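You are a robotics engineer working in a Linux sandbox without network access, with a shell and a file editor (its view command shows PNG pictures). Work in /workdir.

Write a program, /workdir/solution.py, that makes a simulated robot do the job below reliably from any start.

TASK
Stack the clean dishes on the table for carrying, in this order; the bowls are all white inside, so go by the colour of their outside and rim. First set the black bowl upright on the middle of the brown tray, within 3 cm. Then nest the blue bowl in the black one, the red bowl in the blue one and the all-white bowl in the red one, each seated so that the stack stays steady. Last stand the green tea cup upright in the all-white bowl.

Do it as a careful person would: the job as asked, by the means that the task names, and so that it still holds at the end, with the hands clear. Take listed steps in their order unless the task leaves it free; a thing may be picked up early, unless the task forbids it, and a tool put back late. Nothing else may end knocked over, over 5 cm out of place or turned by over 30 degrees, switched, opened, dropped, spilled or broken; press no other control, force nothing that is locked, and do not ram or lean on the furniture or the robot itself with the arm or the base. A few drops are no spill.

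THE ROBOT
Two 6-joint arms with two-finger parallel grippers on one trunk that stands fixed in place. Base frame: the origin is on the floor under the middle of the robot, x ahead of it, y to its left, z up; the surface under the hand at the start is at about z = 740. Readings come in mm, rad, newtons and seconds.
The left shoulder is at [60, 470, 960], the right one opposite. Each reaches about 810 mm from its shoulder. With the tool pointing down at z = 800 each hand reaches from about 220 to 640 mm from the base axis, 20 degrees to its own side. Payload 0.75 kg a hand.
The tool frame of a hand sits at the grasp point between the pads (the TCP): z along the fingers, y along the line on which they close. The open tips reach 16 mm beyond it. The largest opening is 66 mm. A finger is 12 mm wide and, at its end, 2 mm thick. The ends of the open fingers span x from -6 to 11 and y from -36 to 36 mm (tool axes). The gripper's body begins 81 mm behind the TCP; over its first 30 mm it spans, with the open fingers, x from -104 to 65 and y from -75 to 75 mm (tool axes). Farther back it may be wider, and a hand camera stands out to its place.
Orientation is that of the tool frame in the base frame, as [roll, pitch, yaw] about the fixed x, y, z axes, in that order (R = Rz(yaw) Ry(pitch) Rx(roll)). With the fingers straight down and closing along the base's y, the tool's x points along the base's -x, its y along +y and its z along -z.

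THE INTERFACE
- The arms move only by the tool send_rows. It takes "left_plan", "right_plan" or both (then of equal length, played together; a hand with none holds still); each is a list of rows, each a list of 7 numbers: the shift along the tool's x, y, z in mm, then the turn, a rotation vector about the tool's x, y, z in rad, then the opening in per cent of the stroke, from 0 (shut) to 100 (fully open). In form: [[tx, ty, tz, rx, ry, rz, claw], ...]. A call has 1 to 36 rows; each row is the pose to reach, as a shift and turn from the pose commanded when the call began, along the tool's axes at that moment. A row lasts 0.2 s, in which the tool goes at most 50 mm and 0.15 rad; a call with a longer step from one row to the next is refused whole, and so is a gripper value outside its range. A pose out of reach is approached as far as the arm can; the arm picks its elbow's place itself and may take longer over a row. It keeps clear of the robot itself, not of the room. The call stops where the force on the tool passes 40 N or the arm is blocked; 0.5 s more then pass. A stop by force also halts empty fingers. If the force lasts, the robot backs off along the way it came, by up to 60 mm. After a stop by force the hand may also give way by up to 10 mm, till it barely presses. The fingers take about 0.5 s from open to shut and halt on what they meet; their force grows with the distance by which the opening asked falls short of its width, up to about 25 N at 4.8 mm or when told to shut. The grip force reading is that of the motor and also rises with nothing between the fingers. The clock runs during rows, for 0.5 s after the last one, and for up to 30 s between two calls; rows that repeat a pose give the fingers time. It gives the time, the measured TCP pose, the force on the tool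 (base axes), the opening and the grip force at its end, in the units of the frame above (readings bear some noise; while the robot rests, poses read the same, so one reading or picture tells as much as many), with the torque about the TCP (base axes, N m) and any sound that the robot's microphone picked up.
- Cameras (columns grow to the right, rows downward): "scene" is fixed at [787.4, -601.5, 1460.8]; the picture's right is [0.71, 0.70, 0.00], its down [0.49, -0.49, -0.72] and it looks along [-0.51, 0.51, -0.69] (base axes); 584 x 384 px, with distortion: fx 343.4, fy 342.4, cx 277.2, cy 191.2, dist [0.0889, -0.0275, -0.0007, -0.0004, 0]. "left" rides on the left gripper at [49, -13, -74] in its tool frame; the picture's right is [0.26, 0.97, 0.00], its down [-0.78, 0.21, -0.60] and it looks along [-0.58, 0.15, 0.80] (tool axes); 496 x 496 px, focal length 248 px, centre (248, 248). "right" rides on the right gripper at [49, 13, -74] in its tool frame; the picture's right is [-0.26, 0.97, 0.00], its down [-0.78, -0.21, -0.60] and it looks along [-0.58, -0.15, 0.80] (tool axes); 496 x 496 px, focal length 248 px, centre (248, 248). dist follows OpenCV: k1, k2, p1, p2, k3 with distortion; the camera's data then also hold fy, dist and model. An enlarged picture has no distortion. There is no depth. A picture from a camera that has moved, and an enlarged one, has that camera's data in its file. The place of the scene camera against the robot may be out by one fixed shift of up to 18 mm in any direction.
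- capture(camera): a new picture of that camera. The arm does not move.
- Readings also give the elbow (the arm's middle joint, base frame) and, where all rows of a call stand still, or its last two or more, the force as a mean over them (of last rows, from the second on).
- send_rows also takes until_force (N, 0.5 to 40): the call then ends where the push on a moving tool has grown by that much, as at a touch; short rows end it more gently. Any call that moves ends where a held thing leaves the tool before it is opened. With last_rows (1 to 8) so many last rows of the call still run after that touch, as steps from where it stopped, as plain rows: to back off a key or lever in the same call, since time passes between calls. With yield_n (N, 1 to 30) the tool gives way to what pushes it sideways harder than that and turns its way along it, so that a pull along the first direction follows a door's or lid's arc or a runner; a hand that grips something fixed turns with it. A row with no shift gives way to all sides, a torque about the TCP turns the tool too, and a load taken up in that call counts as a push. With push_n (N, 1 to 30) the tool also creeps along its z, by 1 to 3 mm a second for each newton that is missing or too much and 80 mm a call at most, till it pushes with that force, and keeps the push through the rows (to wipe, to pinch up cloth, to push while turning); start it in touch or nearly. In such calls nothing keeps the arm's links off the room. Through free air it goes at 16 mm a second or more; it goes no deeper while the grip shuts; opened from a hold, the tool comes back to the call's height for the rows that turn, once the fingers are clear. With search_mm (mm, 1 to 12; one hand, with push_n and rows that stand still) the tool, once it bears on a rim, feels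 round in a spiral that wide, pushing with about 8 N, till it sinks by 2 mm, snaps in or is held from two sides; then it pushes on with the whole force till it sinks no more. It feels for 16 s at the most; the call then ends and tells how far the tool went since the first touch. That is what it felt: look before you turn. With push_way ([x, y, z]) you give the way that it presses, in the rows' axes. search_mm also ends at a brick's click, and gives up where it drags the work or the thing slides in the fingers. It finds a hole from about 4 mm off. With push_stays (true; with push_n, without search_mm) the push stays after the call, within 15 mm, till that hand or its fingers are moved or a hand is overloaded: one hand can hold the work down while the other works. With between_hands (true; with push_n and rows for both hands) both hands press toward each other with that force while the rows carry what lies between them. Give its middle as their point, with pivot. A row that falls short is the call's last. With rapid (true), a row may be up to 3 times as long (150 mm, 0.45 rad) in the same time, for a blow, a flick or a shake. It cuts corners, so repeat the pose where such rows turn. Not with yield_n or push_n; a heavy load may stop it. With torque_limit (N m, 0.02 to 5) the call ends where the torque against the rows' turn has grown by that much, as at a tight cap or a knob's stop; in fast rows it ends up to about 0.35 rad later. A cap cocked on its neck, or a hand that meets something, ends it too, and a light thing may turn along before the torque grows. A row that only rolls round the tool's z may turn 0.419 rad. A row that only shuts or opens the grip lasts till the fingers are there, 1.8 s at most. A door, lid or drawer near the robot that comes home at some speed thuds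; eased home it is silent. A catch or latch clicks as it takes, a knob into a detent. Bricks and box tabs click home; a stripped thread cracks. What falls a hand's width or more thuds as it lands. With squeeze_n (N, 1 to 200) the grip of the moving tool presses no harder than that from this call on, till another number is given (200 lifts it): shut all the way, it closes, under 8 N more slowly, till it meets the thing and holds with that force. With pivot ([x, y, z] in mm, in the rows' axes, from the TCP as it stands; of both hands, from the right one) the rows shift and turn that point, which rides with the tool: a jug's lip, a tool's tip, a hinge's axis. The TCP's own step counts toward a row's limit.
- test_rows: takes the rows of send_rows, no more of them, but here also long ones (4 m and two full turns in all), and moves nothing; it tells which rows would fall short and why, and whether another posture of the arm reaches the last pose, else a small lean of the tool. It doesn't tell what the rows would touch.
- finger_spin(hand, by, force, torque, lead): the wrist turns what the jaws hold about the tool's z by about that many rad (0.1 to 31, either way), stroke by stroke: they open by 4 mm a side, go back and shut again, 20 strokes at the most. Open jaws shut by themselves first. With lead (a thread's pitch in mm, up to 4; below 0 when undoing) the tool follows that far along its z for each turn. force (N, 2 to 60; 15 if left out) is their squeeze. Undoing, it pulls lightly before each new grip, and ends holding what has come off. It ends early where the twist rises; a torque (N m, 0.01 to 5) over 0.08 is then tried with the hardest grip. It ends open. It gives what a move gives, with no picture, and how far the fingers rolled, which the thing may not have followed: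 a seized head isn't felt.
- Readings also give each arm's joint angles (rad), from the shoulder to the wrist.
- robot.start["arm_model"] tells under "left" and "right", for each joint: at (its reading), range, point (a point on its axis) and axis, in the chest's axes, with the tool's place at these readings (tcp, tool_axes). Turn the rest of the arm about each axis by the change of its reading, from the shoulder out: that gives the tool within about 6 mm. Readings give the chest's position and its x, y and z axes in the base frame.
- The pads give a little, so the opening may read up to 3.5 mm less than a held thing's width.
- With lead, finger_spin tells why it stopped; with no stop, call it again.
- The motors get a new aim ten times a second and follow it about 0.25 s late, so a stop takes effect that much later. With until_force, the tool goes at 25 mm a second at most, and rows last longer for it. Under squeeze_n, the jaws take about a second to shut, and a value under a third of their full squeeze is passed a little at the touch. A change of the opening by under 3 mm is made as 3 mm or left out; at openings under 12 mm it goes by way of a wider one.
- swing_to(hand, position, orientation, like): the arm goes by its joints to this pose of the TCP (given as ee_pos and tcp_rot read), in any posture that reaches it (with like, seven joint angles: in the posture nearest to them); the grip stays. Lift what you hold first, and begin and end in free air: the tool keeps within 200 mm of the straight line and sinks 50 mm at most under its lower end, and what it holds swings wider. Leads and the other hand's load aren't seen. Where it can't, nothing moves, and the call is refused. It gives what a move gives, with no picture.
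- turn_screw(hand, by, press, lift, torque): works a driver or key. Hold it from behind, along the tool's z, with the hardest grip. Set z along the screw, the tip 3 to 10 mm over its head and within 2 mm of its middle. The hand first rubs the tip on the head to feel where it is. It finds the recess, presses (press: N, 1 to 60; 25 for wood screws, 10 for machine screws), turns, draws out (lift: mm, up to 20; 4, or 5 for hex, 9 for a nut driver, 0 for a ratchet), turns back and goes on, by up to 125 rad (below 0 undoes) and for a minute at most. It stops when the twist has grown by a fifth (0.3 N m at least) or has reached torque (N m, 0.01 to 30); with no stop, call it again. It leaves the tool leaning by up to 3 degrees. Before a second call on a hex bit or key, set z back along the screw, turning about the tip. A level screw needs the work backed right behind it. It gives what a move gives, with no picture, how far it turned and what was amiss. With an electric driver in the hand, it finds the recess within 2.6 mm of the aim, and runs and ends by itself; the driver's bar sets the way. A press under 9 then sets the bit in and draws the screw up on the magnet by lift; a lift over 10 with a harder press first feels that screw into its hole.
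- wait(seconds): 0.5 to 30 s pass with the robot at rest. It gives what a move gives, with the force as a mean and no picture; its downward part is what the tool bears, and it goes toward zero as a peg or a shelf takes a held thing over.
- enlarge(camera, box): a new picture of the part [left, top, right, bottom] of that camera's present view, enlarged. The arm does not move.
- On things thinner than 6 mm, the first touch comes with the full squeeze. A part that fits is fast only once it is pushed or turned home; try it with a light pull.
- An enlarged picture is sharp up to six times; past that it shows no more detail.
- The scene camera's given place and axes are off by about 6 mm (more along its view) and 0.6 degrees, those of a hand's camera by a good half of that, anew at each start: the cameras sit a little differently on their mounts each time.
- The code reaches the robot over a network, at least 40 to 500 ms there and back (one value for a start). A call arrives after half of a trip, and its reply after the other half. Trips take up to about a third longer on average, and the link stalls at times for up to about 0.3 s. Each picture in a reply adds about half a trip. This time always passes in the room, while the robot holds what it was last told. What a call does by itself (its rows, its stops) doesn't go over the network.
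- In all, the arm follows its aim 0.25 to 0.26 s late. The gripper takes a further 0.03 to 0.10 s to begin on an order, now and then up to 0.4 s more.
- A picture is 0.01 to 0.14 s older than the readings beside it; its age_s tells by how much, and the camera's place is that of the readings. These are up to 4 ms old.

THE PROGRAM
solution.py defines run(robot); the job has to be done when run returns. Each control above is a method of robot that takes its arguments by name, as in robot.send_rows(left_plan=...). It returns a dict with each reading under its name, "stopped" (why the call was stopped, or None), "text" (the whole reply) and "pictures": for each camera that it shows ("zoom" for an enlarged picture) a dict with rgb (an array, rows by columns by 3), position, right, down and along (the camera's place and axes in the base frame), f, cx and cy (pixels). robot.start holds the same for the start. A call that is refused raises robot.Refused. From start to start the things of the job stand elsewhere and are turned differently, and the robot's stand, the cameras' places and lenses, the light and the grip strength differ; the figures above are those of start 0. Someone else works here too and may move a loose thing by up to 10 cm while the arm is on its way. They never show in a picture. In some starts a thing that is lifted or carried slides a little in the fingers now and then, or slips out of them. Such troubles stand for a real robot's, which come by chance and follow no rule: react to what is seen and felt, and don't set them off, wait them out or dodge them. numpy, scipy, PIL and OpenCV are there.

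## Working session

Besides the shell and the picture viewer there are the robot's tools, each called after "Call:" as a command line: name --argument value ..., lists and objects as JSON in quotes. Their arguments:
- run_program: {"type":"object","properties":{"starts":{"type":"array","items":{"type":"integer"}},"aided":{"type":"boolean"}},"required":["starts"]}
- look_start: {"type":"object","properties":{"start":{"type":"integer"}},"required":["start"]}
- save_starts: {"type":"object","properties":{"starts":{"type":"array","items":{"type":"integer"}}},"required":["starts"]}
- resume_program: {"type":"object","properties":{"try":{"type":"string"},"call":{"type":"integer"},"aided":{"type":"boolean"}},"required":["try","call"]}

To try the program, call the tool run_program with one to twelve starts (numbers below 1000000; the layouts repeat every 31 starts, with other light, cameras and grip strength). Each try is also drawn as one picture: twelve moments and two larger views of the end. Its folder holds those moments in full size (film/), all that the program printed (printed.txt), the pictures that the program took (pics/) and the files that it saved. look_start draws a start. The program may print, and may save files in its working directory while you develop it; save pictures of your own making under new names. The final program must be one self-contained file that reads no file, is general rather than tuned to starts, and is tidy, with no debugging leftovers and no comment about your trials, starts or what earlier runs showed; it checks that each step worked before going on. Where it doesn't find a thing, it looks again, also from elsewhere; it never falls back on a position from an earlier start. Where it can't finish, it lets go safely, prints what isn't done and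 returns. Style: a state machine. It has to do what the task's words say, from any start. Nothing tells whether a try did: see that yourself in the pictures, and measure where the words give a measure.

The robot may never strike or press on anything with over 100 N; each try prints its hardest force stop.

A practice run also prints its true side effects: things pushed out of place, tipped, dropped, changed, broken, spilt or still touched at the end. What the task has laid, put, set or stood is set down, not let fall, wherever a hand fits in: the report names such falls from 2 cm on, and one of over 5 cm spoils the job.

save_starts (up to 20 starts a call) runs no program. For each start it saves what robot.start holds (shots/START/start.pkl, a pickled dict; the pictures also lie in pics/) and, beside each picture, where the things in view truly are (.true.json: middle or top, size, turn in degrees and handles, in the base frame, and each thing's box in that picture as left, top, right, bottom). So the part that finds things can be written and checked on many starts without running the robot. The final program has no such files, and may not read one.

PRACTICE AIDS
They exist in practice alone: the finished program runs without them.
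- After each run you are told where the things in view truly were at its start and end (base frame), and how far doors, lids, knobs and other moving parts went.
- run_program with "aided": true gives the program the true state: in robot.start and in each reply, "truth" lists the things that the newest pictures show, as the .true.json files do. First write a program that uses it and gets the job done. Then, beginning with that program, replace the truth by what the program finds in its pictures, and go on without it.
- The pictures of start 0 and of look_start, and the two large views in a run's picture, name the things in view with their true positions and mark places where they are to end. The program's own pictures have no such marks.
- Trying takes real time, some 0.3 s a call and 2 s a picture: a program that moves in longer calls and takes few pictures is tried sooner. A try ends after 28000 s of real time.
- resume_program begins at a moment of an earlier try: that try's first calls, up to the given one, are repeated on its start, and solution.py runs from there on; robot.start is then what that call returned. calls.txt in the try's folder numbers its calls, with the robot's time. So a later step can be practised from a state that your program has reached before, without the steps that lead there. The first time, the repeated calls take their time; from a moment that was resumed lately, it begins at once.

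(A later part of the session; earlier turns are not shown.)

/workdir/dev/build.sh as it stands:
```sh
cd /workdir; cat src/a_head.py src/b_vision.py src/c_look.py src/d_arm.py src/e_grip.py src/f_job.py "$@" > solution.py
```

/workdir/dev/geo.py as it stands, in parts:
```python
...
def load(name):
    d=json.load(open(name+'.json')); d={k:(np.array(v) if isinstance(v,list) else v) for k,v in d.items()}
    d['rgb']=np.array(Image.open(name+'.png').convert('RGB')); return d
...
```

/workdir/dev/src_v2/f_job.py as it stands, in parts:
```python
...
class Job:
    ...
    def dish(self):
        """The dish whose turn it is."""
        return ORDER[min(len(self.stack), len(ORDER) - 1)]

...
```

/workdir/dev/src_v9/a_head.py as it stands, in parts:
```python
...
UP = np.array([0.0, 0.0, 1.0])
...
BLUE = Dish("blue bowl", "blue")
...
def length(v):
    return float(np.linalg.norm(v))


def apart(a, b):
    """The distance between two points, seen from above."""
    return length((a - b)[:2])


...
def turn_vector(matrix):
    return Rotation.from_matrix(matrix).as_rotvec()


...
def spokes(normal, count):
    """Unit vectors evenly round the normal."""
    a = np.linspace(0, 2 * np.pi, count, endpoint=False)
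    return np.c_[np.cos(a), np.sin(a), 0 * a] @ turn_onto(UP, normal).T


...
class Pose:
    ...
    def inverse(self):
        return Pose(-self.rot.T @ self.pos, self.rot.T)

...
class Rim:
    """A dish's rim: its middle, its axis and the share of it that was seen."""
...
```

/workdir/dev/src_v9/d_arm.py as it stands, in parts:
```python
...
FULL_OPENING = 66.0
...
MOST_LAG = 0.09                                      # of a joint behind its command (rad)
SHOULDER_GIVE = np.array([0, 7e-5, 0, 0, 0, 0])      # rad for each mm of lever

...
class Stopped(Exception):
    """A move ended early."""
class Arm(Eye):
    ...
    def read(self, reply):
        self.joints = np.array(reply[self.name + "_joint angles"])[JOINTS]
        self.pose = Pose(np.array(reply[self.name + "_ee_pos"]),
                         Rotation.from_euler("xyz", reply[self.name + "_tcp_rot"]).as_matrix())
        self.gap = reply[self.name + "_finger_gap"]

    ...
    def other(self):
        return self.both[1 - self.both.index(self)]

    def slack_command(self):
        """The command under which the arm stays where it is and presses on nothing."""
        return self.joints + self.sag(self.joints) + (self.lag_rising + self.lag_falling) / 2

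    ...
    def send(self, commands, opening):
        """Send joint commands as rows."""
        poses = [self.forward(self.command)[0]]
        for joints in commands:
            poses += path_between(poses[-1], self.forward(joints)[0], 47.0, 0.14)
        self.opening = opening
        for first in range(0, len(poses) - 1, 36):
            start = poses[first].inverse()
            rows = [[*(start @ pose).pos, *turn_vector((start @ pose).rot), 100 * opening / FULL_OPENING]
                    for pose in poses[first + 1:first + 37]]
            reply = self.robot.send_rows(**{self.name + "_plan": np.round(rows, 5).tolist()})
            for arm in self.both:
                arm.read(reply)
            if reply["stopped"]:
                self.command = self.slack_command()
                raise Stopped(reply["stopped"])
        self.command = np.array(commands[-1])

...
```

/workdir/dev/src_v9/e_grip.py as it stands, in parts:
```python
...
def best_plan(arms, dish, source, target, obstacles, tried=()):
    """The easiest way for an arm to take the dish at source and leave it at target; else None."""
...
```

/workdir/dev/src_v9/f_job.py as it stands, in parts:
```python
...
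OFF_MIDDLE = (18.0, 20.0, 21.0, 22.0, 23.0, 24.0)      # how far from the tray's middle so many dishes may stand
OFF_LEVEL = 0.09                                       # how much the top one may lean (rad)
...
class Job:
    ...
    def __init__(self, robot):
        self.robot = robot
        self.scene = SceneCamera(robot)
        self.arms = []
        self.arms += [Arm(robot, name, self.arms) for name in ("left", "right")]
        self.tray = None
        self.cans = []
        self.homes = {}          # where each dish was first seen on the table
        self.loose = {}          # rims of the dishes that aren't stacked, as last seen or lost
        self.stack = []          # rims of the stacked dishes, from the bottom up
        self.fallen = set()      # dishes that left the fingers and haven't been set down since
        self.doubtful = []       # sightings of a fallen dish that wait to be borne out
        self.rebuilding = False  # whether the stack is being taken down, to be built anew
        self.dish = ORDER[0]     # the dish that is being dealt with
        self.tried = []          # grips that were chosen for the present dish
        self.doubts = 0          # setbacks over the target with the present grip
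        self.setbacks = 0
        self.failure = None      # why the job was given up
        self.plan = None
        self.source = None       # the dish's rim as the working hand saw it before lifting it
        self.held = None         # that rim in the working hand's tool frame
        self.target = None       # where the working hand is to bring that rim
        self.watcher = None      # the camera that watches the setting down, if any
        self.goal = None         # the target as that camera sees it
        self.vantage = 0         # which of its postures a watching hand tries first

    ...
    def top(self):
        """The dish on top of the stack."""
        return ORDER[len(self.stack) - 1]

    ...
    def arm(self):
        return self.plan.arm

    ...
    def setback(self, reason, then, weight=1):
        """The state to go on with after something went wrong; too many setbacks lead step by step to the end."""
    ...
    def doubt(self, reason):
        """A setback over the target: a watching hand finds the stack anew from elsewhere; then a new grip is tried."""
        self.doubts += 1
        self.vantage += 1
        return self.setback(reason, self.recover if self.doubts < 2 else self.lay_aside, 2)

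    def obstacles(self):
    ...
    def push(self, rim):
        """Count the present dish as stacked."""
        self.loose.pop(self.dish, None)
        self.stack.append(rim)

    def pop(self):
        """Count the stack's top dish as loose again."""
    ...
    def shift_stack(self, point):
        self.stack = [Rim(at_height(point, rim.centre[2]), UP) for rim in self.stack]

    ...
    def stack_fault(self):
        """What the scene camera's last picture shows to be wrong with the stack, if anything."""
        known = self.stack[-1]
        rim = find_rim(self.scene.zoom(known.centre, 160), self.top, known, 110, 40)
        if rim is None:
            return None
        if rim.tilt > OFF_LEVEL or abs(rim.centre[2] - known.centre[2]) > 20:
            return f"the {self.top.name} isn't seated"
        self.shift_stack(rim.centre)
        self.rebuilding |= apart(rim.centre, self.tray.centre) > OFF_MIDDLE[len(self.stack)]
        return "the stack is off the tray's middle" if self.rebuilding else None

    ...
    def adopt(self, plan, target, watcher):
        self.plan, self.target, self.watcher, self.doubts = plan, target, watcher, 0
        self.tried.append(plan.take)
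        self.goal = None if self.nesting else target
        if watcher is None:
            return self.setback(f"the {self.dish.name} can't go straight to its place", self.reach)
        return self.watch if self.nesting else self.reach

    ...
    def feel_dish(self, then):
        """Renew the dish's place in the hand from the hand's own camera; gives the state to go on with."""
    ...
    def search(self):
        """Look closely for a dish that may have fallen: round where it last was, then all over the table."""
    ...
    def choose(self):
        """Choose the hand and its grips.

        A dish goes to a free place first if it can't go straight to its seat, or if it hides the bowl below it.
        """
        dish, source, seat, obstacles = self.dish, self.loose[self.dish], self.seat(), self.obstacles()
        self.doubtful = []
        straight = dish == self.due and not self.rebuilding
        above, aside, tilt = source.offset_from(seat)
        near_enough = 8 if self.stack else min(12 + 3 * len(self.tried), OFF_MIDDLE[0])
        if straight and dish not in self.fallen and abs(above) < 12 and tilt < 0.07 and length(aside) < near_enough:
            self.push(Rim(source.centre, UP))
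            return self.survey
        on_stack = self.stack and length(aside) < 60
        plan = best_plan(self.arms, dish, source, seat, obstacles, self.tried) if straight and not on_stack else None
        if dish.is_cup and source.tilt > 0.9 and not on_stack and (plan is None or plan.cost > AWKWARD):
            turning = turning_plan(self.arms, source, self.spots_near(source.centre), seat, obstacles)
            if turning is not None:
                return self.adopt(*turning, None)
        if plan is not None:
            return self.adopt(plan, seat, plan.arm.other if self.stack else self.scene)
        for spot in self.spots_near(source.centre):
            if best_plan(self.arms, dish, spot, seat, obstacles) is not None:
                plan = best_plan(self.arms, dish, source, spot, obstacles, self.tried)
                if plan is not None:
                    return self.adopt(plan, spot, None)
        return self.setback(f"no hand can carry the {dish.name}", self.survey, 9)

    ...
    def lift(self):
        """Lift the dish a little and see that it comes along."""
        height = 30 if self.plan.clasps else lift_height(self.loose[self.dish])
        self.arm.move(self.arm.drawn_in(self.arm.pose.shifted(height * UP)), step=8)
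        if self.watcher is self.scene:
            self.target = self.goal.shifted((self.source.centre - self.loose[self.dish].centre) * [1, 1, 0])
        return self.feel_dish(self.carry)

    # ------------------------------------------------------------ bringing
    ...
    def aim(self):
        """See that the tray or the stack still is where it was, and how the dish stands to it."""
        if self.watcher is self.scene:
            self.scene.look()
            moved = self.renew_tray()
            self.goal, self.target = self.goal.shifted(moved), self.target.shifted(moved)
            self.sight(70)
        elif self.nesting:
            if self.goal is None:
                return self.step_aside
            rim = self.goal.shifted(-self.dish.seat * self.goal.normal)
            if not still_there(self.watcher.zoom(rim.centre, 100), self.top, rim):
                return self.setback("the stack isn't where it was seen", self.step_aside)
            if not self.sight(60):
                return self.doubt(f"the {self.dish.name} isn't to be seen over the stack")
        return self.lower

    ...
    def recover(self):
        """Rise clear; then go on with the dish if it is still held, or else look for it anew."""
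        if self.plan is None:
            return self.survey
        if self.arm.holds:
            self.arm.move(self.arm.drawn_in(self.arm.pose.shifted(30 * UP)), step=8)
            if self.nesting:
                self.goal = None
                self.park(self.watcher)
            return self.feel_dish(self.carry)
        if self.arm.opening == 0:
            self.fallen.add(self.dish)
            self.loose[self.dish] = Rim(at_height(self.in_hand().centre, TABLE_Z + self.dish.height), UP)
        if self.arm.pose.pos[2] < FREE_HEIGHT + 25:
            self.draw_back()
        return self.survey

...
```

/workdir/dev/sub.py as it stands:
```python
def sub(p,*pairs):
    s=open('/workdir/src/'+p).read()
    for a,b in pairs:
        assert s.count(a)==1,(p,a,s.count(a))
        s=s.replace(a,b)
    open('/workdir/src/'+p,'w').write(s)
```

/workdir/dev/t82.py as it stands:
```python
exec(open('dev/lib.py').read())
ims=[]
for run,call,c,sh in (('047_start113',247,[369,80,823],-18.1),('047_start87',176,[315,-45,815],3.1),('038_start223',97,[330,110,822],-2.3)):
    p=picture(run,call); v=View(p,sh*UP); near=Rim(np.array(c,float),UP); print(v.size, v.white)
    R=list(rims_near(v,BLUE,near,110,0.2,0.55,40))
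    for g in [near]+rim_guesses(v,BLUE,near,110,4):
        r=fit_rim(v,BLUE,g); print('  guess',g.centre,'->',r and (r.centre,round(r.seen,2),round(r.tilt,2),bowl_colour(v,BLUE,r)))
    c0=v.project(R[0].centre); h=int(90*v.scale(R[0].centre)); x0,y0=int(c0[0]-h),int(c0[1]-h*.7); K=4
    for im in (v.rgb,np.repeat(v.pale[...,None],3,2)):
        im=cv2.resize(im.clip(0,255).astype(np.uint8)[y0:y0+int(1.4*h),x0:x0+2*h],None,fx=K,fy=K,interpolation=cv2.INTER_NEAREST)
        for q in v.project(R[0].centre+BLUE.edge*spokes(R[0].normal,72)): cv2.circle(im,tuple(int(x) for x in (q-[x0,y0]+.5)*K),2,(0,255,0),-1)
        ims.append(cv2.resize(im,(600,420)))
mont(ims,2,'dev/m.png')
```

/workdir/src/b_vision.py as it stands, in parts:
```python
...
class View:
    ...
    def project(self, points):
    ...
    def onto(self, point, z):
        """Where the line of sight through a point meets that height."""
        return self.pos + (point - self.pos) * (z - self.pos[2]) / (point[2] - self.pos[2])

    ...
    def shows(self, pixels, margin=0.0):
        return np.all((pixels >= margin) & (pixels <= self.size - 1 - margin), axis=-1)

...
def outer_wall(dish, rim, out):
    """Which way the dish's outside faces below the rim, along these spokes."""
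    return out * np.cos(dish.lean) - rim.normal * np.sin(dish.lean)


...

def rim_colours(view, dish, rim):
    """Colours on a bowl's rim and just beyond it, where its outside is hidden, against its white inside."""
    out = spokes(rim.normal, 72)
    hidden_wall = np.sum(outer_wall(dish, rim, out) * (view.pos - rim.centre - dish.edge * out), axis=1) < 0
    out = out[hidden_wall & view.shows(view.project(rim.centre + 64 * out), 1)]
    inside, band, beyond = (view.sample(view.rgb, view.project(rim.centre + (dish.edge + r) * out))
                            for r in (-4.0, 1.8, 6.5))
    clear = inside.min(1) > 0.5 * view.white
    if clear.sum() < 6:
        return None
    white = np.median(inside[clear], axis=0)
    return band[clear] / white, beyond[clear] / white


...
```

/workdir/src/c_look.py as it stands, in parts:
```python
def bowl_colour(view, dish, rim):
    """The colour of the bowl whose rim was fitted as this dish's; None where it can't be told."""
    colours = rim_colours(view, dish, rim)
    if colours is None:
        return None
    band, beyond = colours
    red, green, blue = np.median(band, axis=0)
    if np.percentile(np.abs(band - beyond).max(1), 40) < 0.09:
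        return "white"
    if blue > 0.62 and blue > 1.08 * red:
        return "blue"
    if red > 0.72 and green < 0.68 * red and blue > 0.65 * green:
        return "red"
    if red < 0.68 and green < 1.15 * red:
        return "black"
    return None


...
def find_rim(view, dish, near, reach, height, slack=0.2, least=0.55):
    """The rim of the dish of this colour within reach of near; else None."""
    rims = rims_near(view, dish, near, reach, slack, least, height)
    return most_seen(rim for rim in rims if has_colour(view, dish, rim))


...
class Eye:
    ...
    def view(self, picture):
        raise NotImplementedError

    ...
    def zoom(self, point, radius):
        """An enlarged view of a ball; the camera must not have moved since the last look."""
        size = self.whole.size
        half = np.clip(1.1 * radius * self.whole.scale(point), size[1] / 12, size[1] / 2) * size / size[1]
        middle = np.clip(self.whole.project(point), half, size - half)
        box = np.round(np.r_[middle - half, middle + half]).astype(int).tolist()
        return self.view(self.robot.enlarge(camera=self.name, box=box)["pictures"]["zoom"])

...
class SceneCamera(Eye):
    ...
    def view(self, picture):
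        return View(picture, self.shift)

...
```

```bash
cd /workdir; cat > dev/t84.py <<'E'
import pickle, numpy as np, collections
np.set_printoptions(precision=2,suppress=True,linewidth=200)
R=pickle.load(open('dev/col2.pkl','rb'))
print(collections.Counter((r['col'],r['got']) for r in R))
for k in (1.8,4):
  for who in (('find_dishes','stack_fault'),('find_stack','check')):
    for col in ('black','blue','red','white'):
        V=[]
        for r in R:
            if r['col']!=col or r['who'] not in who: continue
            S=r['S']; ins=S[-4]; clear=ins.min(1)>0.5*r['white']
            w=np.median(ins[clear],0); sel=(r['facing']>=0)&clear
            if sel.sum()<6: continue
            b=np.median(S[k][sel]/w,0); V.append(np.r_[b,b[2]-b[0],b[0]-b[1]])
        V=np.array(V); print(k,who[0],col,len(V),'b-r',np.percentile(V[:,3],[0,1,50,99,100]),'r-g',np.percentile(V[:,4],[0,1,50,99,100]))
E
python dev/t84.py
```

```text
Counter({('white', 'white'): 549, ('blue', 'blue'): 546, ('red', 'red'): 539, ('black', 'black'): 499})
1.8 find_dishes black 376 b-r [-0.21 -0.17 -0.09 -0.03 -0.02] r-g [0.02 0.03 0.06 0.11 0.16]
1.8 find_dishes blue 326 b-r [0.19 0.25 0.39 0.48 0.53] r-g [-0.24 -0.22 -0.16 -0.08 -0.05]
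1.8 find_dishes red 322 b-r [-0.69 -0.68 -0.58 -0.22 -0.02] r-g [-0.    0.26  0.51  0.61  0.64]
1.8 find_dishes white 322 b-r [-0.41 -0.38 -0.22 -0.12 -0.09] r-g [0.06 0.06 0.13 0.31 0.34]
1.8 find_stack black 122 b-r [-0.16 -0.15 -0.06 -0.01 -0.01] r-g [0.02 0.02 0.04 0.09 0.1 ]
1.8 find_stack blue 217 b-r [0.29 0.32 0.46 0.6  0.63] r-g [-0.27 -0.26 -0.2  -0.13 -0.12]
1.8 find_stack red 210 b-r [-0.74 -0.71 -0.64 -0.52 -0.51] r-g [0.44 0.46 0.56 0.64 0.66]
1.8 find_stack white 217 b-r [-0.45 -0.45 -0.32 -0.2  -0.2 ] r-g [0.14 0.15 0.24 0.35 0.38]
4 find_dishes black 376 b-r [-0.32 -0.28 -0.14 -0.05 -0.05] r-g [0.03 0.04 0.11 0.2  0.24]
4 find_dishes blue 326 b-r [-0.13 -0.03  0.22  0.34  0.36] r-g [-0.16 -0.14 -0.07  0.08  0.12]
4 find_dishes red 322 b-r [-0.69 -0.66 -0.5  -0.15 -0.02] r-g [-0.    0.15  0.47  0.6   0.62]
4 find_dishes white 322 b-r [-0.47 -0.4  -0.25 -0.14 -0.12] r-g [0.07 0.07 0.16 0.34 0.41]
4 find_stack black 122 b-r [-0.34 -0.32 -0.18 -0.1  -0.09] r-g [0.06 0.07 0.13 0.23 0.25]
4 find_stack blue 217 b-r [0.04 0.05 0.2  0.28 0.28] r-g [-0.1  -0.09 -0.05  0.01  0.01]
4 find_stack red 210 b-r [-0.57 -0.5  -0.3  -0.15 -0.13] r-g [0.24 0.25 0.39 0.54 0.58]
4 find_stack white 217 b-r [-0.59 -0.46 -0.32 -0.21 -0.2 ] r-g [0.16 0.17 0.25 0.38 0.48]
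```

```bash
cd /workdir; cat > dev/t84.py <<'E'
import pickle, numpy as np, collections
np.set_printoptions(precision=2,suppress=True,linewidth=200)
R=pickle.load(open('dev/col2.pkl','rb'))
for col in ('black','blue','red','white'):
    V=[]
    for r in R:
        if r['col']!=col: continue
        S=r['S']; ins=S[-4]; clear=ins.min(1)>0.5*r['white']
        w=np.median(ins[clear],0); sel=(r['facing']>=0)&clear
        if sel.sum()<6: continue
        b=np.median(S[1.8][sel]/w,0); V.append(np.r_[b,b[1]/b[0],b[2]/b[0],b[2]/b[1]])
    V=np.array(V); print(col,len(V))
    for i,n in enumerate(['r','g','b','g/r','b/r','b/g']): print('   ',n,np.percentile(V[:,i],[0,1,5,50,95,99,100]))
    if col=='red': print(V[np.argsort(-V[:,3])[:8]])
E
python dev/t84.py
```

```text
black 498
    r [0.15 0.18 0.27 0.38 0.51 0.59 0.61]
    g [0.12 0.14 0.23 0.32 0.44 0.53 0.53]
    b [0.09 0.12 0.21 0.3  0.42 0.51 0.53]
    g/r [0.53 0.74 0.78 0.85 0.91 0.93 0.95]
    b/r [0.37 0.59 0.66 0.79 0.9  0.95 0.98]
    b/g [0.7  0.77 0.84 0.93 1.   1.03 1.05]
blue 543
    r [0.19 0.3  0.4  0.54 0.67 0.72 0.78]
    g [0.26 0.42 0.55 0.73 0.83 0.85 0.87]
    b [0.38 0.66 0.83 0.96 1.05 1.09 1.19]
    g/r [1.1  1.15 1.21 1.34 1.47 1.51 1.59]
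    b/r [1.26 1.39 1.47 1.78 2.19 2.38 2.74]
    b/g [1.14 1.18 1.21 1.32 1.53 1.62 1.72]
red 532
    r [0.51 0.72 0.86 0.97 1.01 1.02 1.04]
    g [0.19 0.22 0.29 0.43 0.55 0.59 1.  ]
    b [0.13 0.17 0.25 0.36 0.47 0.54 0.98]
    g/r [0.24 0.27 0.33 0.45 0.55 0.6  1.  ]
    b/r [0.16 0.21 0.27 0.37 0.48 0.55 0.98]
    b/g [0.68 0.72 0.77 0.84 0.92 0.98 1.18]
[[1.   1.   0.98 1.   0.98 0.98]
 [1.   1.   0.98 1.   0.98 0.98]
 [0.97 0.94 0.91 0.97 0.93 0.96]
 [0.99 0.61 0.54 0.62 0.55 0.89]
 [1.   0.6  0.51 0.6  0.52 0.85]
 [0.98 0.59 0.54 0.6  0.56 0.92]
 [0.98 0.59 0.54 0.6  0.55 0.91]
 [0.96 0.58 0.53 0.6  0.55 0.91]]
white 539
    r [0.33 0.39 0.56 0.81 0.93 0.96 0.99]
    g [0.21 0.24 0.36 0.63 0.8  0.85 0.89]
    b [0.16 0.19 0.29 0.54 0.72 0.79 0.83]
    g/r [0.51 0.53 0.59 0.78 0.9  0.92 0.94]
    b/r [0.37 0.42 0.47 0.66 0.82 0.86 0.89]
    b/g [0.7  0.73 0.76 0.86 0.93 0.95 0.96]
```

```bash
cd /workdir; rm -rf dev/src_v10; cp -r src dev/src_v10; cat dev/sub.py; cat > /tmp/e.py <<'E'
exec(open('dev/sub.py').read())
sub('b_vision.py',
('''def rim_colours(view, dish, rim):
    """Colours on a bowl's rim and just beyond it, where its outside is hidden, against its white inside."""
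    out = spokes(rim.normal, 72)
    hidden_wall = np.sum(outer_wall(dish, rim, out) * (view.pos - rim.centre - dish.edge * out), axis=1) < 0
    out = out[hidden_wall & view.shows(view.project(rim.centre + 64 * out), 1)]
''','''def rim_colours(view, dish, rim, front):
    """Colours on a bowl's rim and just beyond it, against its white inside: where its outside shows, or where not."""
    out = spokes(rim.normal, 72)
    wall_shows = np.sum(outer_wall(dish, rim, out) * (view.pos - rim.centre - dish.edge * out), axis=1) > 0
    out = out[(wall_shows == front) & view.shows(view.project(rim.centre + 64 * out), 1)]
'''))
sub('c_look.py',
('''    colours = rim_colours(view, dish, rim)
    if colours is None:
        return None
    band, beyond = colours
''','''    front, back = (rim_colours(view, dish, rim, front) for front in (True, False))
    if front is not None and np.median(front[0][:, 2]) > 1.15 * np.median(front[0][:, 0]):
        return "blue"        # which glare may wash out at the back
    if back is None:
        return None
    band, beyond = back
'''))
sub('d_arm.py',
('''            start = poses[first].inverse()
            rows = [[*(start @ pose).pos, *turn_vector((start @ pose).rot), 100 * opening / FULL_OPENING]
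                    for pose in poses[first + 1:first + 37]]
''','''            start, leg = poses[first].inverse(), poses[first + 1:first + 37]
            rows = [[*(start @ pose).pos, *turn_vector((start @ pose).rot), 100 * opening / FULL_OPENING]
                    for pose in leg]
'''),
('''            if reply["stopped"]:
                self.command = self.slack_command()
                raise Stopped(reply["stopped"])
''','''            if reply["stopped"] or length(leg[-1].pos - self.pose.pos) > MOST_SHORTFALL:
                self.command = self.slack_command()
                raise Stopped(reply["stopped"] or "the hand fell short")
'''),
('''SHOULDER_GIVE =''','''MOST_SHORTFALL = 80.0                                # of the hand behind its command
SHOULDER_GIVE ='''))
sub('f_job.py',
('''        self.rebuilding = False ''','''        self.shaken = False      # whether something went wrong since the stack was last seen in order
        self.rebuilding = False '''),
('''        self.doubts = 0          # setbacks over the target with the present grip''',
 '''        self.retries = 0         # of bringing the dish with the present grip'''),
('''        """A setback over the target: a watching hand finds the stack anew from elsewhere; then a new grip is tried."""
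        self.doubts += 1
        self.vantage += 1
        return self.setback(reason, self.recover if self.doubts < 2 else self.lay_aside, 2)
''','''        """A setback over the target; a watching hand is to find the stack anew from elsewhere."""
        self.vantage += 1
        return self.setback(reason, self.recover, 2)
'''),
('''        self.stack.append(rim)
''','''        self.stack.append(rim)
        self.shaken = False
'''),
('''        if rim is None:
            return None
        if rim.tilt > OFF_LEVEL or abs(rim.centre[2] - known.centre[2]) > 20:
            return f"the {self.top.name} isn't seated"
''','''        if rim is None:
            hidden = self.fallen or any(apart(other.centre, known.centre) < 130 for other in self.loose.values())
            return f"the {self.top.name} has been upset" if self.shaken and not hidden else None
        if rim.tilt > OFF_LEVEL or abs(rim.centre[2] - known.centre[2]) > 20:
            return f"the {self.top.name} isn't seated"
        self.shaken = False
'''),
('self.watcher, self.doubts = plan','self.watcher, self.retries = plan'),
('''        A dish goes to a free place first if it can't go straight to its seat, or if it hides the bowl below it.
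''','''        A dish goes to a free place first if it can't go straight to its seat, or while the bowl below it is unseen.
'''),
('''        plan = best_plan(self.arms, dish, source, seat, obstacles, self.tried) if straight and not on_stack else None
''','''        straight &= not (self.stack and (on_stack or self.shaken))
        plan = best_plan(self.arms, dish, source, seat, obstacles, self.tried) if straight else None
'''),
('''                return self.setback("the stack isn't where it was seen", self.step_aside)''',
 '''                return self.doubt("the stack isn't where it was seen")'''),
('''        """Rise clear; then go on with the dish if it is still held, or else look for it anew."""
        if self.plan is None:
            return self.survey
        if self.arm.holds:
''','''        """Rise clear.  A dish that is still held gets one more try before it is laid aside; else it is sought anew."""
        if self.plan is None:
            return self.survey
        self.shaken = True
        if self.arm.holds:
            self.retries += 1
'''),
('''            return self.feel_dish(self.carry)
        if self.arm.opening == 0:''','''            return self.feel_dish(self.carry if self.retries < 2 else self.lay_aside)
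        if self.arm.opening == 0:'''))
E
python /tmp/e.py; grep -n "doubts" src/*; sh dev/build.sh dev/trace.py dev/mishap2.py; python dev/lint.py; awk 'length>120' src/*; python dev/t82.py 2>&1 | head -20
```

```text
def sub(p,*pairs):
    s=open('/workdir/src/'+p).read()
    for a,b in pairs:
        assert s.count(a)==1,(p,a,s.count(a))
        s=s.replace(a,b)
    open('/workdir/src/'+p,'w').write(s)
once ['__matmul__', '__getattr__', 't0', 'R']
body_edges {'dish'}
HOOK {'job', 'log'}
run {'Refused', 'start'}
HOOK {'aim'}
view {'picture'}
pose {'dish'}
__getattr__ {'s'}
g {'free'}
1847 149 start=robot.start if RESUME is None else __import__('pickle').load(open(f'/workdir/shots/{RESUME[0]}/start.pkl','rb')); Refused=robot.Refused
1857 168 h=list(k)[0][:-5]; print(last['n'],h,*r[h+'_force'],*np.array(r[h+'_joint angles'])[JOINTS],r[h+'_finger_gap'],len(k[h+'_plan']),file=FL,flush=True)
1869 124 if r is not None and who in('straddle','clasp'): x='togo %s'%(job.arm.pose.inverse()@job.plan.take.pose(dish,r)).pos
1870 180 if r is not None and who=='feel_dish': h=r.through(job.arm.pose.inverse()); x='gap %.1f bite %.1f %s %s'%(job.arm.gap,float((h.centre-TIP)@h.normal),h
1871 170 if r is not None and who in('sight','check'): a_,s_,t_=r.offset_from(job.goal); x='above %.1f aside %s tilt %.1f F %s'%(a_,s_[:2],deg(t_),last['F'][jo
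1872 217 log('   #%d %s %s'%(last['n'],who,dish.colour),'NONE' if r is None else '%s d%s n%.1f s%.2f'%(r.centre.round(),(r.centre-near.centre).round(),deg(angl
1877 265 t0=time.time(); R=lr(view,dish,point,reach); log('   #%d lying %s at %s'%(last['n'],dish.colour,point.round()),['%s n%s s%.2f'%(r.centre.round(),(r.no
1882 155 print(last['n'],a.mirror,int(free),int(a.holds),*np.round(np.r_[b,way[-1],a.joints,a.command,way[-1]-way[max(len(way)-5,0)]],4),file=LG,flush=True)
1888 143 T=__import__('json').load(open(f'/workdir/shots/{s_}/pics/000_scene.true.json'))['things']; T=[t for t in T if 'tray' not in t['name']]
1889 132 job.homes={d:np.array(t['centre']) for d,t in zip(ORDER,T)}; job.scene.shift=shift*UP; job.loose[CUP]=Rim(job.homes[CUP],UP)
1893 164 def setback(reason,then,weight=1): log('   SETBACK',reason); print('setback @%d %s: %s'%(last['n'],job.dish.colour,reason[:150])); return sb(reason,th
1899 281 if name=='choose' and job.plan: p=job.plan; log('   ',job.dish.colour,p.arm.name,'az %.0f/%.0f f%d p%.2f c%.1f'%(deg(p.take.azimuth),deg(p.leave.azimu
1900 121 if name in('set_down','pinch'): log('   F',last['F'][job.arm.name],'gap',job.arm.gap,'z',job.arm.pose.pos[2])
1903 205 for name in 'reconsider clasp lay_down step_aside survey search choose watch reach straddle pinch lift carry aim lower set_down release check recover 
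1927 123 log('   MISHAP',job.dish.colour,share,job.in_hand().centre); print('MISHAP',job.dish.colour,round(share,2))
1932
[584 385] 255.0
  guess [369.  80. 823.] -> (array([370.43,  70.38, 828.56]), 0.57, 0.05, 'blue')
  guess [369.    74.59 823.  ] -> (array([370.38,  70.49, 828.49]), 0.58, 0.05, 'blue')
  guess [268.37 340.89 701.15] -> (array([290.22, 306.5 , 728.45]), 0.19, 0.04, 'white')
[584 385] 252.0
  guess [315. -45. 815.] -> (array([328.89, -34.31, 823.12]), 0.52, 0.04, 'blue')
  guess [320.41 -36.88 815.  ] -> (array([328.86, -34.35, 823.11]), 0.57, 0.04, 'blue')
  guess [ 226.89 -171.5   675.87] -> (array([400.7 , -95.1 , 813.09]), 0.21, 0.89, None)
[584 385] 252.0
  guess [330. 110. 822.] -> (array([342.18, 100.6 , 834.84]), 0.67, 0.02, 'blue')
  guess [363.08  84.62 852.29] -> (array([342.51, 100.39, 835.08]), 0.65, 0.02, 'blue')
```

```bash
cd /workdir; cat > dev/t85.py <<'E'
import re,glob,json,numpy as np,collections
np.set_printoptions(precision=1,suppress=True)
E=collections.defaultdict(list)
A=lambda s:np.array(s.split(),float)
for d in sorted(glob.glob('runs/04[06]*')+glob.glob('runs/034*')+glob.glob('runs/029*')):
    T=open(d+'/trace.txt').read()
    m=re.search(r"END.*'tray\[([^\]]*)\]",T)
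    if not m or 'SETBACK' in T: continue
    tt=A(m[1])+.5*np.sign(A(m[1])); cam=np.array(json.load(open(d+'/pics/000_scene.json'))['position']) if glob.glob(d+'/pics/000_scene.json') else None
    if cam is None: cam=np.array(json.load(open(sorted(glob.glob(d+'/pics/*scene.json'))[0]))['position'])
    tray=None
    for l in T.split('\n'):
        m=re.search(r'tray \[([^\]]*)\].*shift \[([^\]]*)\]',l)
        if m: tray,sh=A(m[1]),A(m[2])
        m=re.match(r'\s+#(\d+) stack_fault (\w+) \[([^\]]*)\] d\[([^\]]*)\] n[\d.]+ s([\d.]+)\s+TRUE \[([^\]]*)\]',l)
        if m:
            c,dd,tr=A(m[3]),A(m[4]),A(m[6]); tr+=.5*np.sign(tr); p=cam+sh
            on=p+(c-p)*(c[2]-dd[2]-p[2])/(c[2]-p[2])
            E[m[2]].append([np.linalg.norm(((x-tray)-(tr-tt))[:2]) for x in(c,on,(c+on)/2)]+[float(m[5]),np.linalg.norm((tr-tt)[:2])])
for k,v in E.items():
    v=np.array(v); print(k,len(v),'fit',np.percentile(v[:,0],[50,90,100]),'onto',np.percentile(v[:,1],[50,90,100]),'mid',np.percentile(v[:,2],[50,90,100]),'true off',np.percentile(v[:,4],[50,90,100]))
E
python dev/t85.py
```

```text
black 14 fit [ 3.3  6.2 13.1] onto [ 2.3  6.1 12.3] mid [ 2.9  6.1 12.7] true off [5.  7.  8.6]
blue 14 fit [ 4.2  8.1 14.8] onto [ 3.4  6.4 14.2] mid [ 3.5  6.7 14.5] true off [5.6 8.8 9.4]
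red 14 fit [ 3.1  6.4 12.8] onto [ 3.1  6.4 12.4] mid [ 3.1  6.4 12.6] true off [6.  8.8 9.2]
white 14 fit [ 2.7  7.8 12.5] onto [ 3.1  6.9 12.2] mid [ 2.1  7.1 12.3] true off [ 5.   9.2 11. ]
green 14 fit [ 4.5  9.1 12.7] onto [ 3.6  6.2 12.3] mid [ 2.9  6.9 12.1] true off [ 4.9  9.8 11.2]
```

```bash
cd /workdir; cat > /tmp/e.py <<'E'
exec(open('dev/sub.py').read())
sub('f_job.py',
('''        rim = find_rim(self.scene.zoom(known.centre, 160), self.top, known, 110, 40)
''','''        view = self.scene.zoom(known.centre, 160)
        rim = find_rim(view, self.top, known, 110, 40)
'''),
('''        self.shift_stack(rim.centre)
        self.rebuilding |= apart(rim.centre, self.tray.centre) > OFF_MIDDLE[len(self.stack)]
''','''        self.shift_stack(view.onto(rim.centre, known.centre[2]))
        self.rebuilding |= apart(self.stack[0].centre, self.tray.centre) > OFF_MIDDLE[len(self.stack)]
'''))
E
python /tmp/e.py; cat dev/res.py; cat dev/build.sh; cat > dev/res.py <<'E'
RESUME=(82,76,-5.2,[359.,60.,805.],1)
def HOOK(job,log):
    job.fallen={BLUE}; job.shaken=True; job.dish=BLUE; job.loose={BLUE:Rim(np.array([370.,59,800]),UP)}
E
sh dev/build.sh dev/trace.py dev/res.py; sed -n 70,80p runs/047_start82/calls.txt
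```

```text
RESUME=(21,180,0,[410.,0,851],4)
cd /workdir; cat src/a_head.py src/b_vision.py src/c_look.py src/d_arm.py src/e_grip.py src/f_job.py "$@" > solution.py
70 119.8 s send_rows
71 121.8 s send_rows
72 122.3 s capture
73 129.3 s send_rows
74 131.4 s send_rows
75 134.1 s send_rows
76 136.5 s send_rows
77 142.2 s send_rows
78 145.8 s send_rows
79 146.3 s capture
80 147.5 s enlarge
```

Call:
save_starts --starts '[82]'

```text
shots/82: start.pkl, pics/000_scene.true.json, pics/000_right.true.json, pics/000_left.true.json
```

Call:
resume_program --try "047_start82" --call 76 --aided true

```text
start 82: the program ran to its end; ended at 684 s after 285 calls; force stops 0; side effects: none; picture: runs/049_start82/film.png
truly, at the start (base frame, mm): rice bowl middle [319.0, 333.0, 771.0], turned 92.0 degrees; guest room tray middle [371.0, 85.0, 750.0], turned -86.0 degrees; rice bowl middle [284.0, -173.0, 771.0], turned -152.0 degrees; rice bowl middle [559.0, 333.0, 771.0], turned 147.0 degrees; rice bowl middle [518.0, -189.0, 771.0], turned 92.0 degrees; tea cup middle [572.0, 95.0, 778.0], turned -88.0 degrees
truly, at the end (base frame, mm): rice bowl middle [374.0, 76.0, 775.0], turned 152.0 degrees; guest room tray middle [374.0, 79.0, 750.0], turned -86.0 degrees; rice bowl middle [374.0, 76.0, 796.0], turned -85.0 degrees; rice bowl middle [374.0, 76.0, 810.0], turned 59.0 degrees; rice bowl middle [375.0, 77.0, 824.0], turned 131.0 degrees; tea cup middle [373.0, 77.0, 842.0], turned -129.0 degrees
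setback @91 blue: the blue bowl can't go straight to its place
setback @130 blue: the black bowl has been upset
Done: the four bowls are nested on the tray and the cup stands in the top one.
```

```bash
cd /workdir; ls runs | tail -4; sed -n 1,75p runs/049_start82/trace.txt | cut -c1-170
```

```text
047_start90
047_start91
047_start92
049_start82
offsets [array([ 1.4, -1.4,  1.3]), array([ 7.4,  3.3, -4.4])]
SURVEY #76 t0
   #80 find_dishes red [545. 316. 798.] d[ -7.  -1. -18.] n0.5 s1.00  TRUE [559 333 771]t0y147
   #81 find_dishes white [ 501. -205.  802.] d[ -6.  -9. -14.] n0.5 s0.89  TRUE [ 518 -189  771]t0y92
   #82 find_dishes blue [309. -46. 818.] d[11. -1.  3.] n22.2 s0.96  TRUE [324 -24 781]t22y158
   #84 find_dishes blue [307. -47. 816.] d[-11.  54.   0.] n22.1 s0.85  TRUE [324 -24 781]t22y158
   #87 find_dishes green [556.  78. 813.] d[ -6.  -6. -17.] n0.5 s0.97  TRUE [572  95 778]t0y-88
   #89 stack_fault black NONE  TRUE [358  52 782]t52y-23
SEARCH #89 t146
   #91 lying blue at [359.  60. 822.] ['[309. -45. 819.] n[-15. -35.  92.] s0.94'] 0.3s TRUE [324 -24 781]t22y158
CHOOSE #91 t146
   SETBACK the blue bowl can't go straight to its place
    blue right az -240/-77 f1 p0.00 c1.7 tray [357.   62.3 760. ] cans [] shift [ 0.   0.  -5.2]
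REACH #91 t146
   #93 reach blue [322. -36. 812.] d[13.  9. -6.] n21.9 s0.98  TRUE [324 -24 781]t22y158
RECONSIDER #93 t169
STRADDLE #93 t169
   #95 straddle blue [322. -34. 811.] d[-1.  2. -2.] n21.7 s0.84 togo [-0.6 -4.4 31.3] TRUE [324 -24 781]t22y158
   #97 straddle blue [321. -34. 810.] d[-0.  0. -0.] n21.8 s0.79 togo [0.2 0.1 1.6] TRUE [324 -24 781]t22y158
   #99 straddle blue [321. -34. 810.] d[-0.  0.  0.] n21.7 s0.80 togo [ 0.  -0.4  0.2] TRUE [324 -24 781]t22y158
PINCH #99 t179
   F [-2.4 -5.8  3.2] gap 5.4 z 824.9
LIFT #100 t182
   #102 held_rim blue [327. -32. 836.] d[  5.   2. -11.] n16.9 s0.75  TRUE [325 -23 806]t18y165
CARRY #102 t185
   #105 held_rim blue [ 283. -170.  910.] d[-0. -0. -1.] n9.6 s0.69  TRUE [ 289 -171  881]t10y-35
AIM #105 t202
LOWER #105 t202
SET_DOWN #107 t209
   F [-2.2 -0.6 -4.8] gap 4.3 z 783.6
RELEASE #119 t228
SURVEY #123 t241
   #125 find_dishes red [545. 316. 798.] d[ -7.  -1. -18.] n0.5 s1.00  TRUE [559 333 771]t0y147
   #126 find_dishes white [ 501. -204.  802.] d[ -6.  -9. -14.] n0.5 s0.89  TRUE [ 518 -189  771]t0y92
   #127 find_dishes blue [ 255. -166.  805.] d[ -5.  -5. -11.] n0.9 s0.94  TRUE [ 270 -153  771]t0y-30
   #128 find_dishes green [556.  78. 813.] d[ -6.  -6. -17.] n0.4 s0.97  TRUE [572  95 778]t0y-88
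   #130 stack_fault black NONE  TRUE [359  54 782]t52y-25
   SETBACK the black bowl has been upset
SURVEY #130 t241
   #132 find_dishes red [545. 316. 798.] d[ -7.  -1. -18.] n0.4 s1.00  TRUE [559 333 771]t0y147
   #133 find_dishes white [ 501. -204.  802.] d[ -6.  -9. -14.] n0.5 s0.89  TRUE [ 518 -189  771]t0y92
   #134 find_dishes blue [ 255. -166.  805.] d[ -5.  -5. -11.] n0.9 s0.94  TRUE [ 270 -153  771]t0y-30
   #139 find_dishes green [556.  78. 813.] d[ -6.  -6. -17.] n0.4 s0.97  TRUE [572  95 778]t0y-88
SEARCH #140 t241
   #142 lying black at [359.  60. 800.] [] 1.4s TRUE [359  54 782]t52y-25
   #144 lying black at [540. 110. 800.] [] 2.8s TRUE [572  95 778]t0y-88
   #146 lying black at [ 540. -110.  800.] [] 2.5s TRUE 
   #148 lying black at [540. 330. 800.] [] 3.1s TRUE [559 333 771]t0y147
   #150 lying black at [ 540. -330.  800.] [] 2.1s TRUE 
   #152 lying black at [330. 110. 800.] [] 1.6s TRUE [359  54 782]t52y-25
   #154 lying black at [ 330. -110.  800.] [] 2.8s TRUE [ 270 -153  771]t0y-30
   #156 lying black at [330. 330. 800.] [] 1.1s TRUE 
   #158 lying black at [ 330. -330.  800.] [] 1.7s TRUE 
   #161 lying black at [359.  60. 800.] [] 1.3s TRUE [359  54 782]t52y-25
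   #164 lying black at [359.  60. 800.] [] 1.3s TRUE [359  54 782]t52y-25
   #167 lying black at [359.  60. 800.] ['[348.  30. 802.] n[-24. -72.  65.] s0.99'] 4.5s TRUE [359  54 782]t52y-25
CHOOSE #168 t317
    black right az 60/-119 f-1 p0.00 c0.6 tray [357.   62.3 760. ] cans [] shift [ 0.   0.  -5.2]
REACH #168 t317
   #170 reach black [346.  34. 800.] d[-1.  4. -2.] n51.2 s0.90  TRUE [359  54 782]t52y-25
RECONSIDER #170 t324
STRADDLE #170 t324
   #172 straddle black [347.  36. 799.] d[ 1.  2. -1.] n51.1 s0.74 togo [ 0.6  1.2 34. ] TRUE [359  54 782]t52y-25
   #174 straddle black [348.  36. 799.] d[0. 0. 0.] n51.1 s0.67 togo [ 1.6 -2.2  1. ] TRUE [359  54 782]t52y-25
PINCH #174 t331
   F [ -7.3 -12.6   2.7] gap 3.4 z 846.0
LIFT #175 t334
   #177 held_rim black [344.  41. 852.] d[-2.  7.  0.] n49.8 s0.63  TRUE [356  59 835]t51y-30
CARRY #177 t337
   #180 held_rim black [360.  62. 861.] d[-0. -1.  1.] n2.8 s0.64  TRUE [359  62 832]t3y152
AIM #180 t350
   #183 carried_rim black [345.  47. 860.] d[-15.  -9.  -0.] n3.8 s0.85  TRUE [359  62 830]t3y152
LOWER #183 t350
   #185 carried_rim black [358.  64. 837.] d[ 0. -0.  0.] n0.8 s0.88  TRUE [374  80 808]t2y152
   #187 carried_rim black [356.  60. 814.] d[ 0. -0.  1.] n0.8 s0.92  TRUE [372  75 785]t1y152
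```

View /workdir/runs/049_start82/film.png

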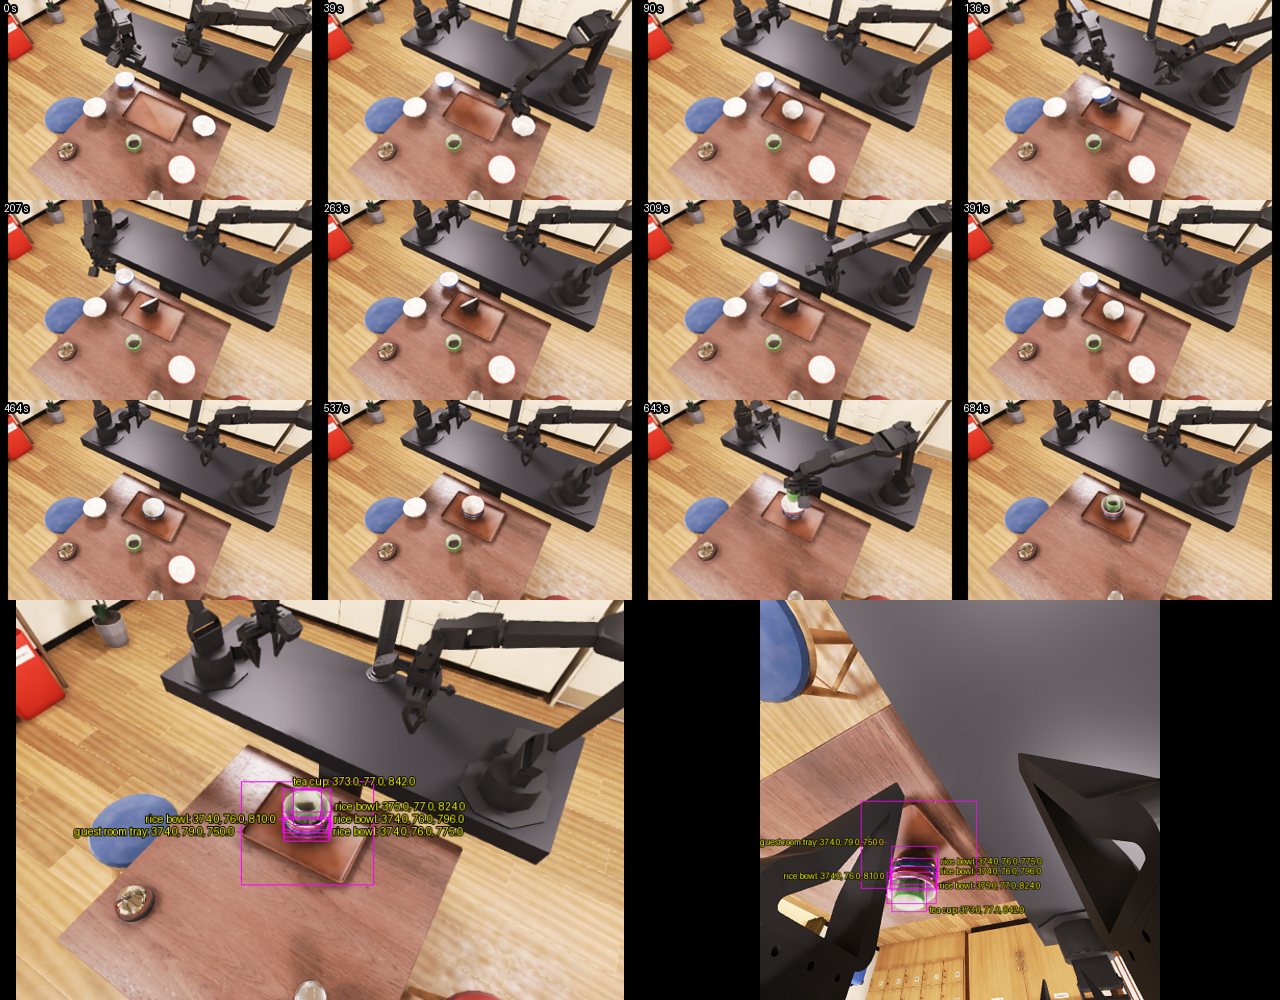

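```bash
cd /workdir; rm -rf dev/src_v11; cp -r src dev/src_v11; sh dev/build.sh dev/trace.py dev/mishap2.py; python -c "import ast;ast.parse(open('solution.py').read())"; df -h /workdir | tail -1
```

```text
/dev/vda        252G   12G   70G  15% /
```

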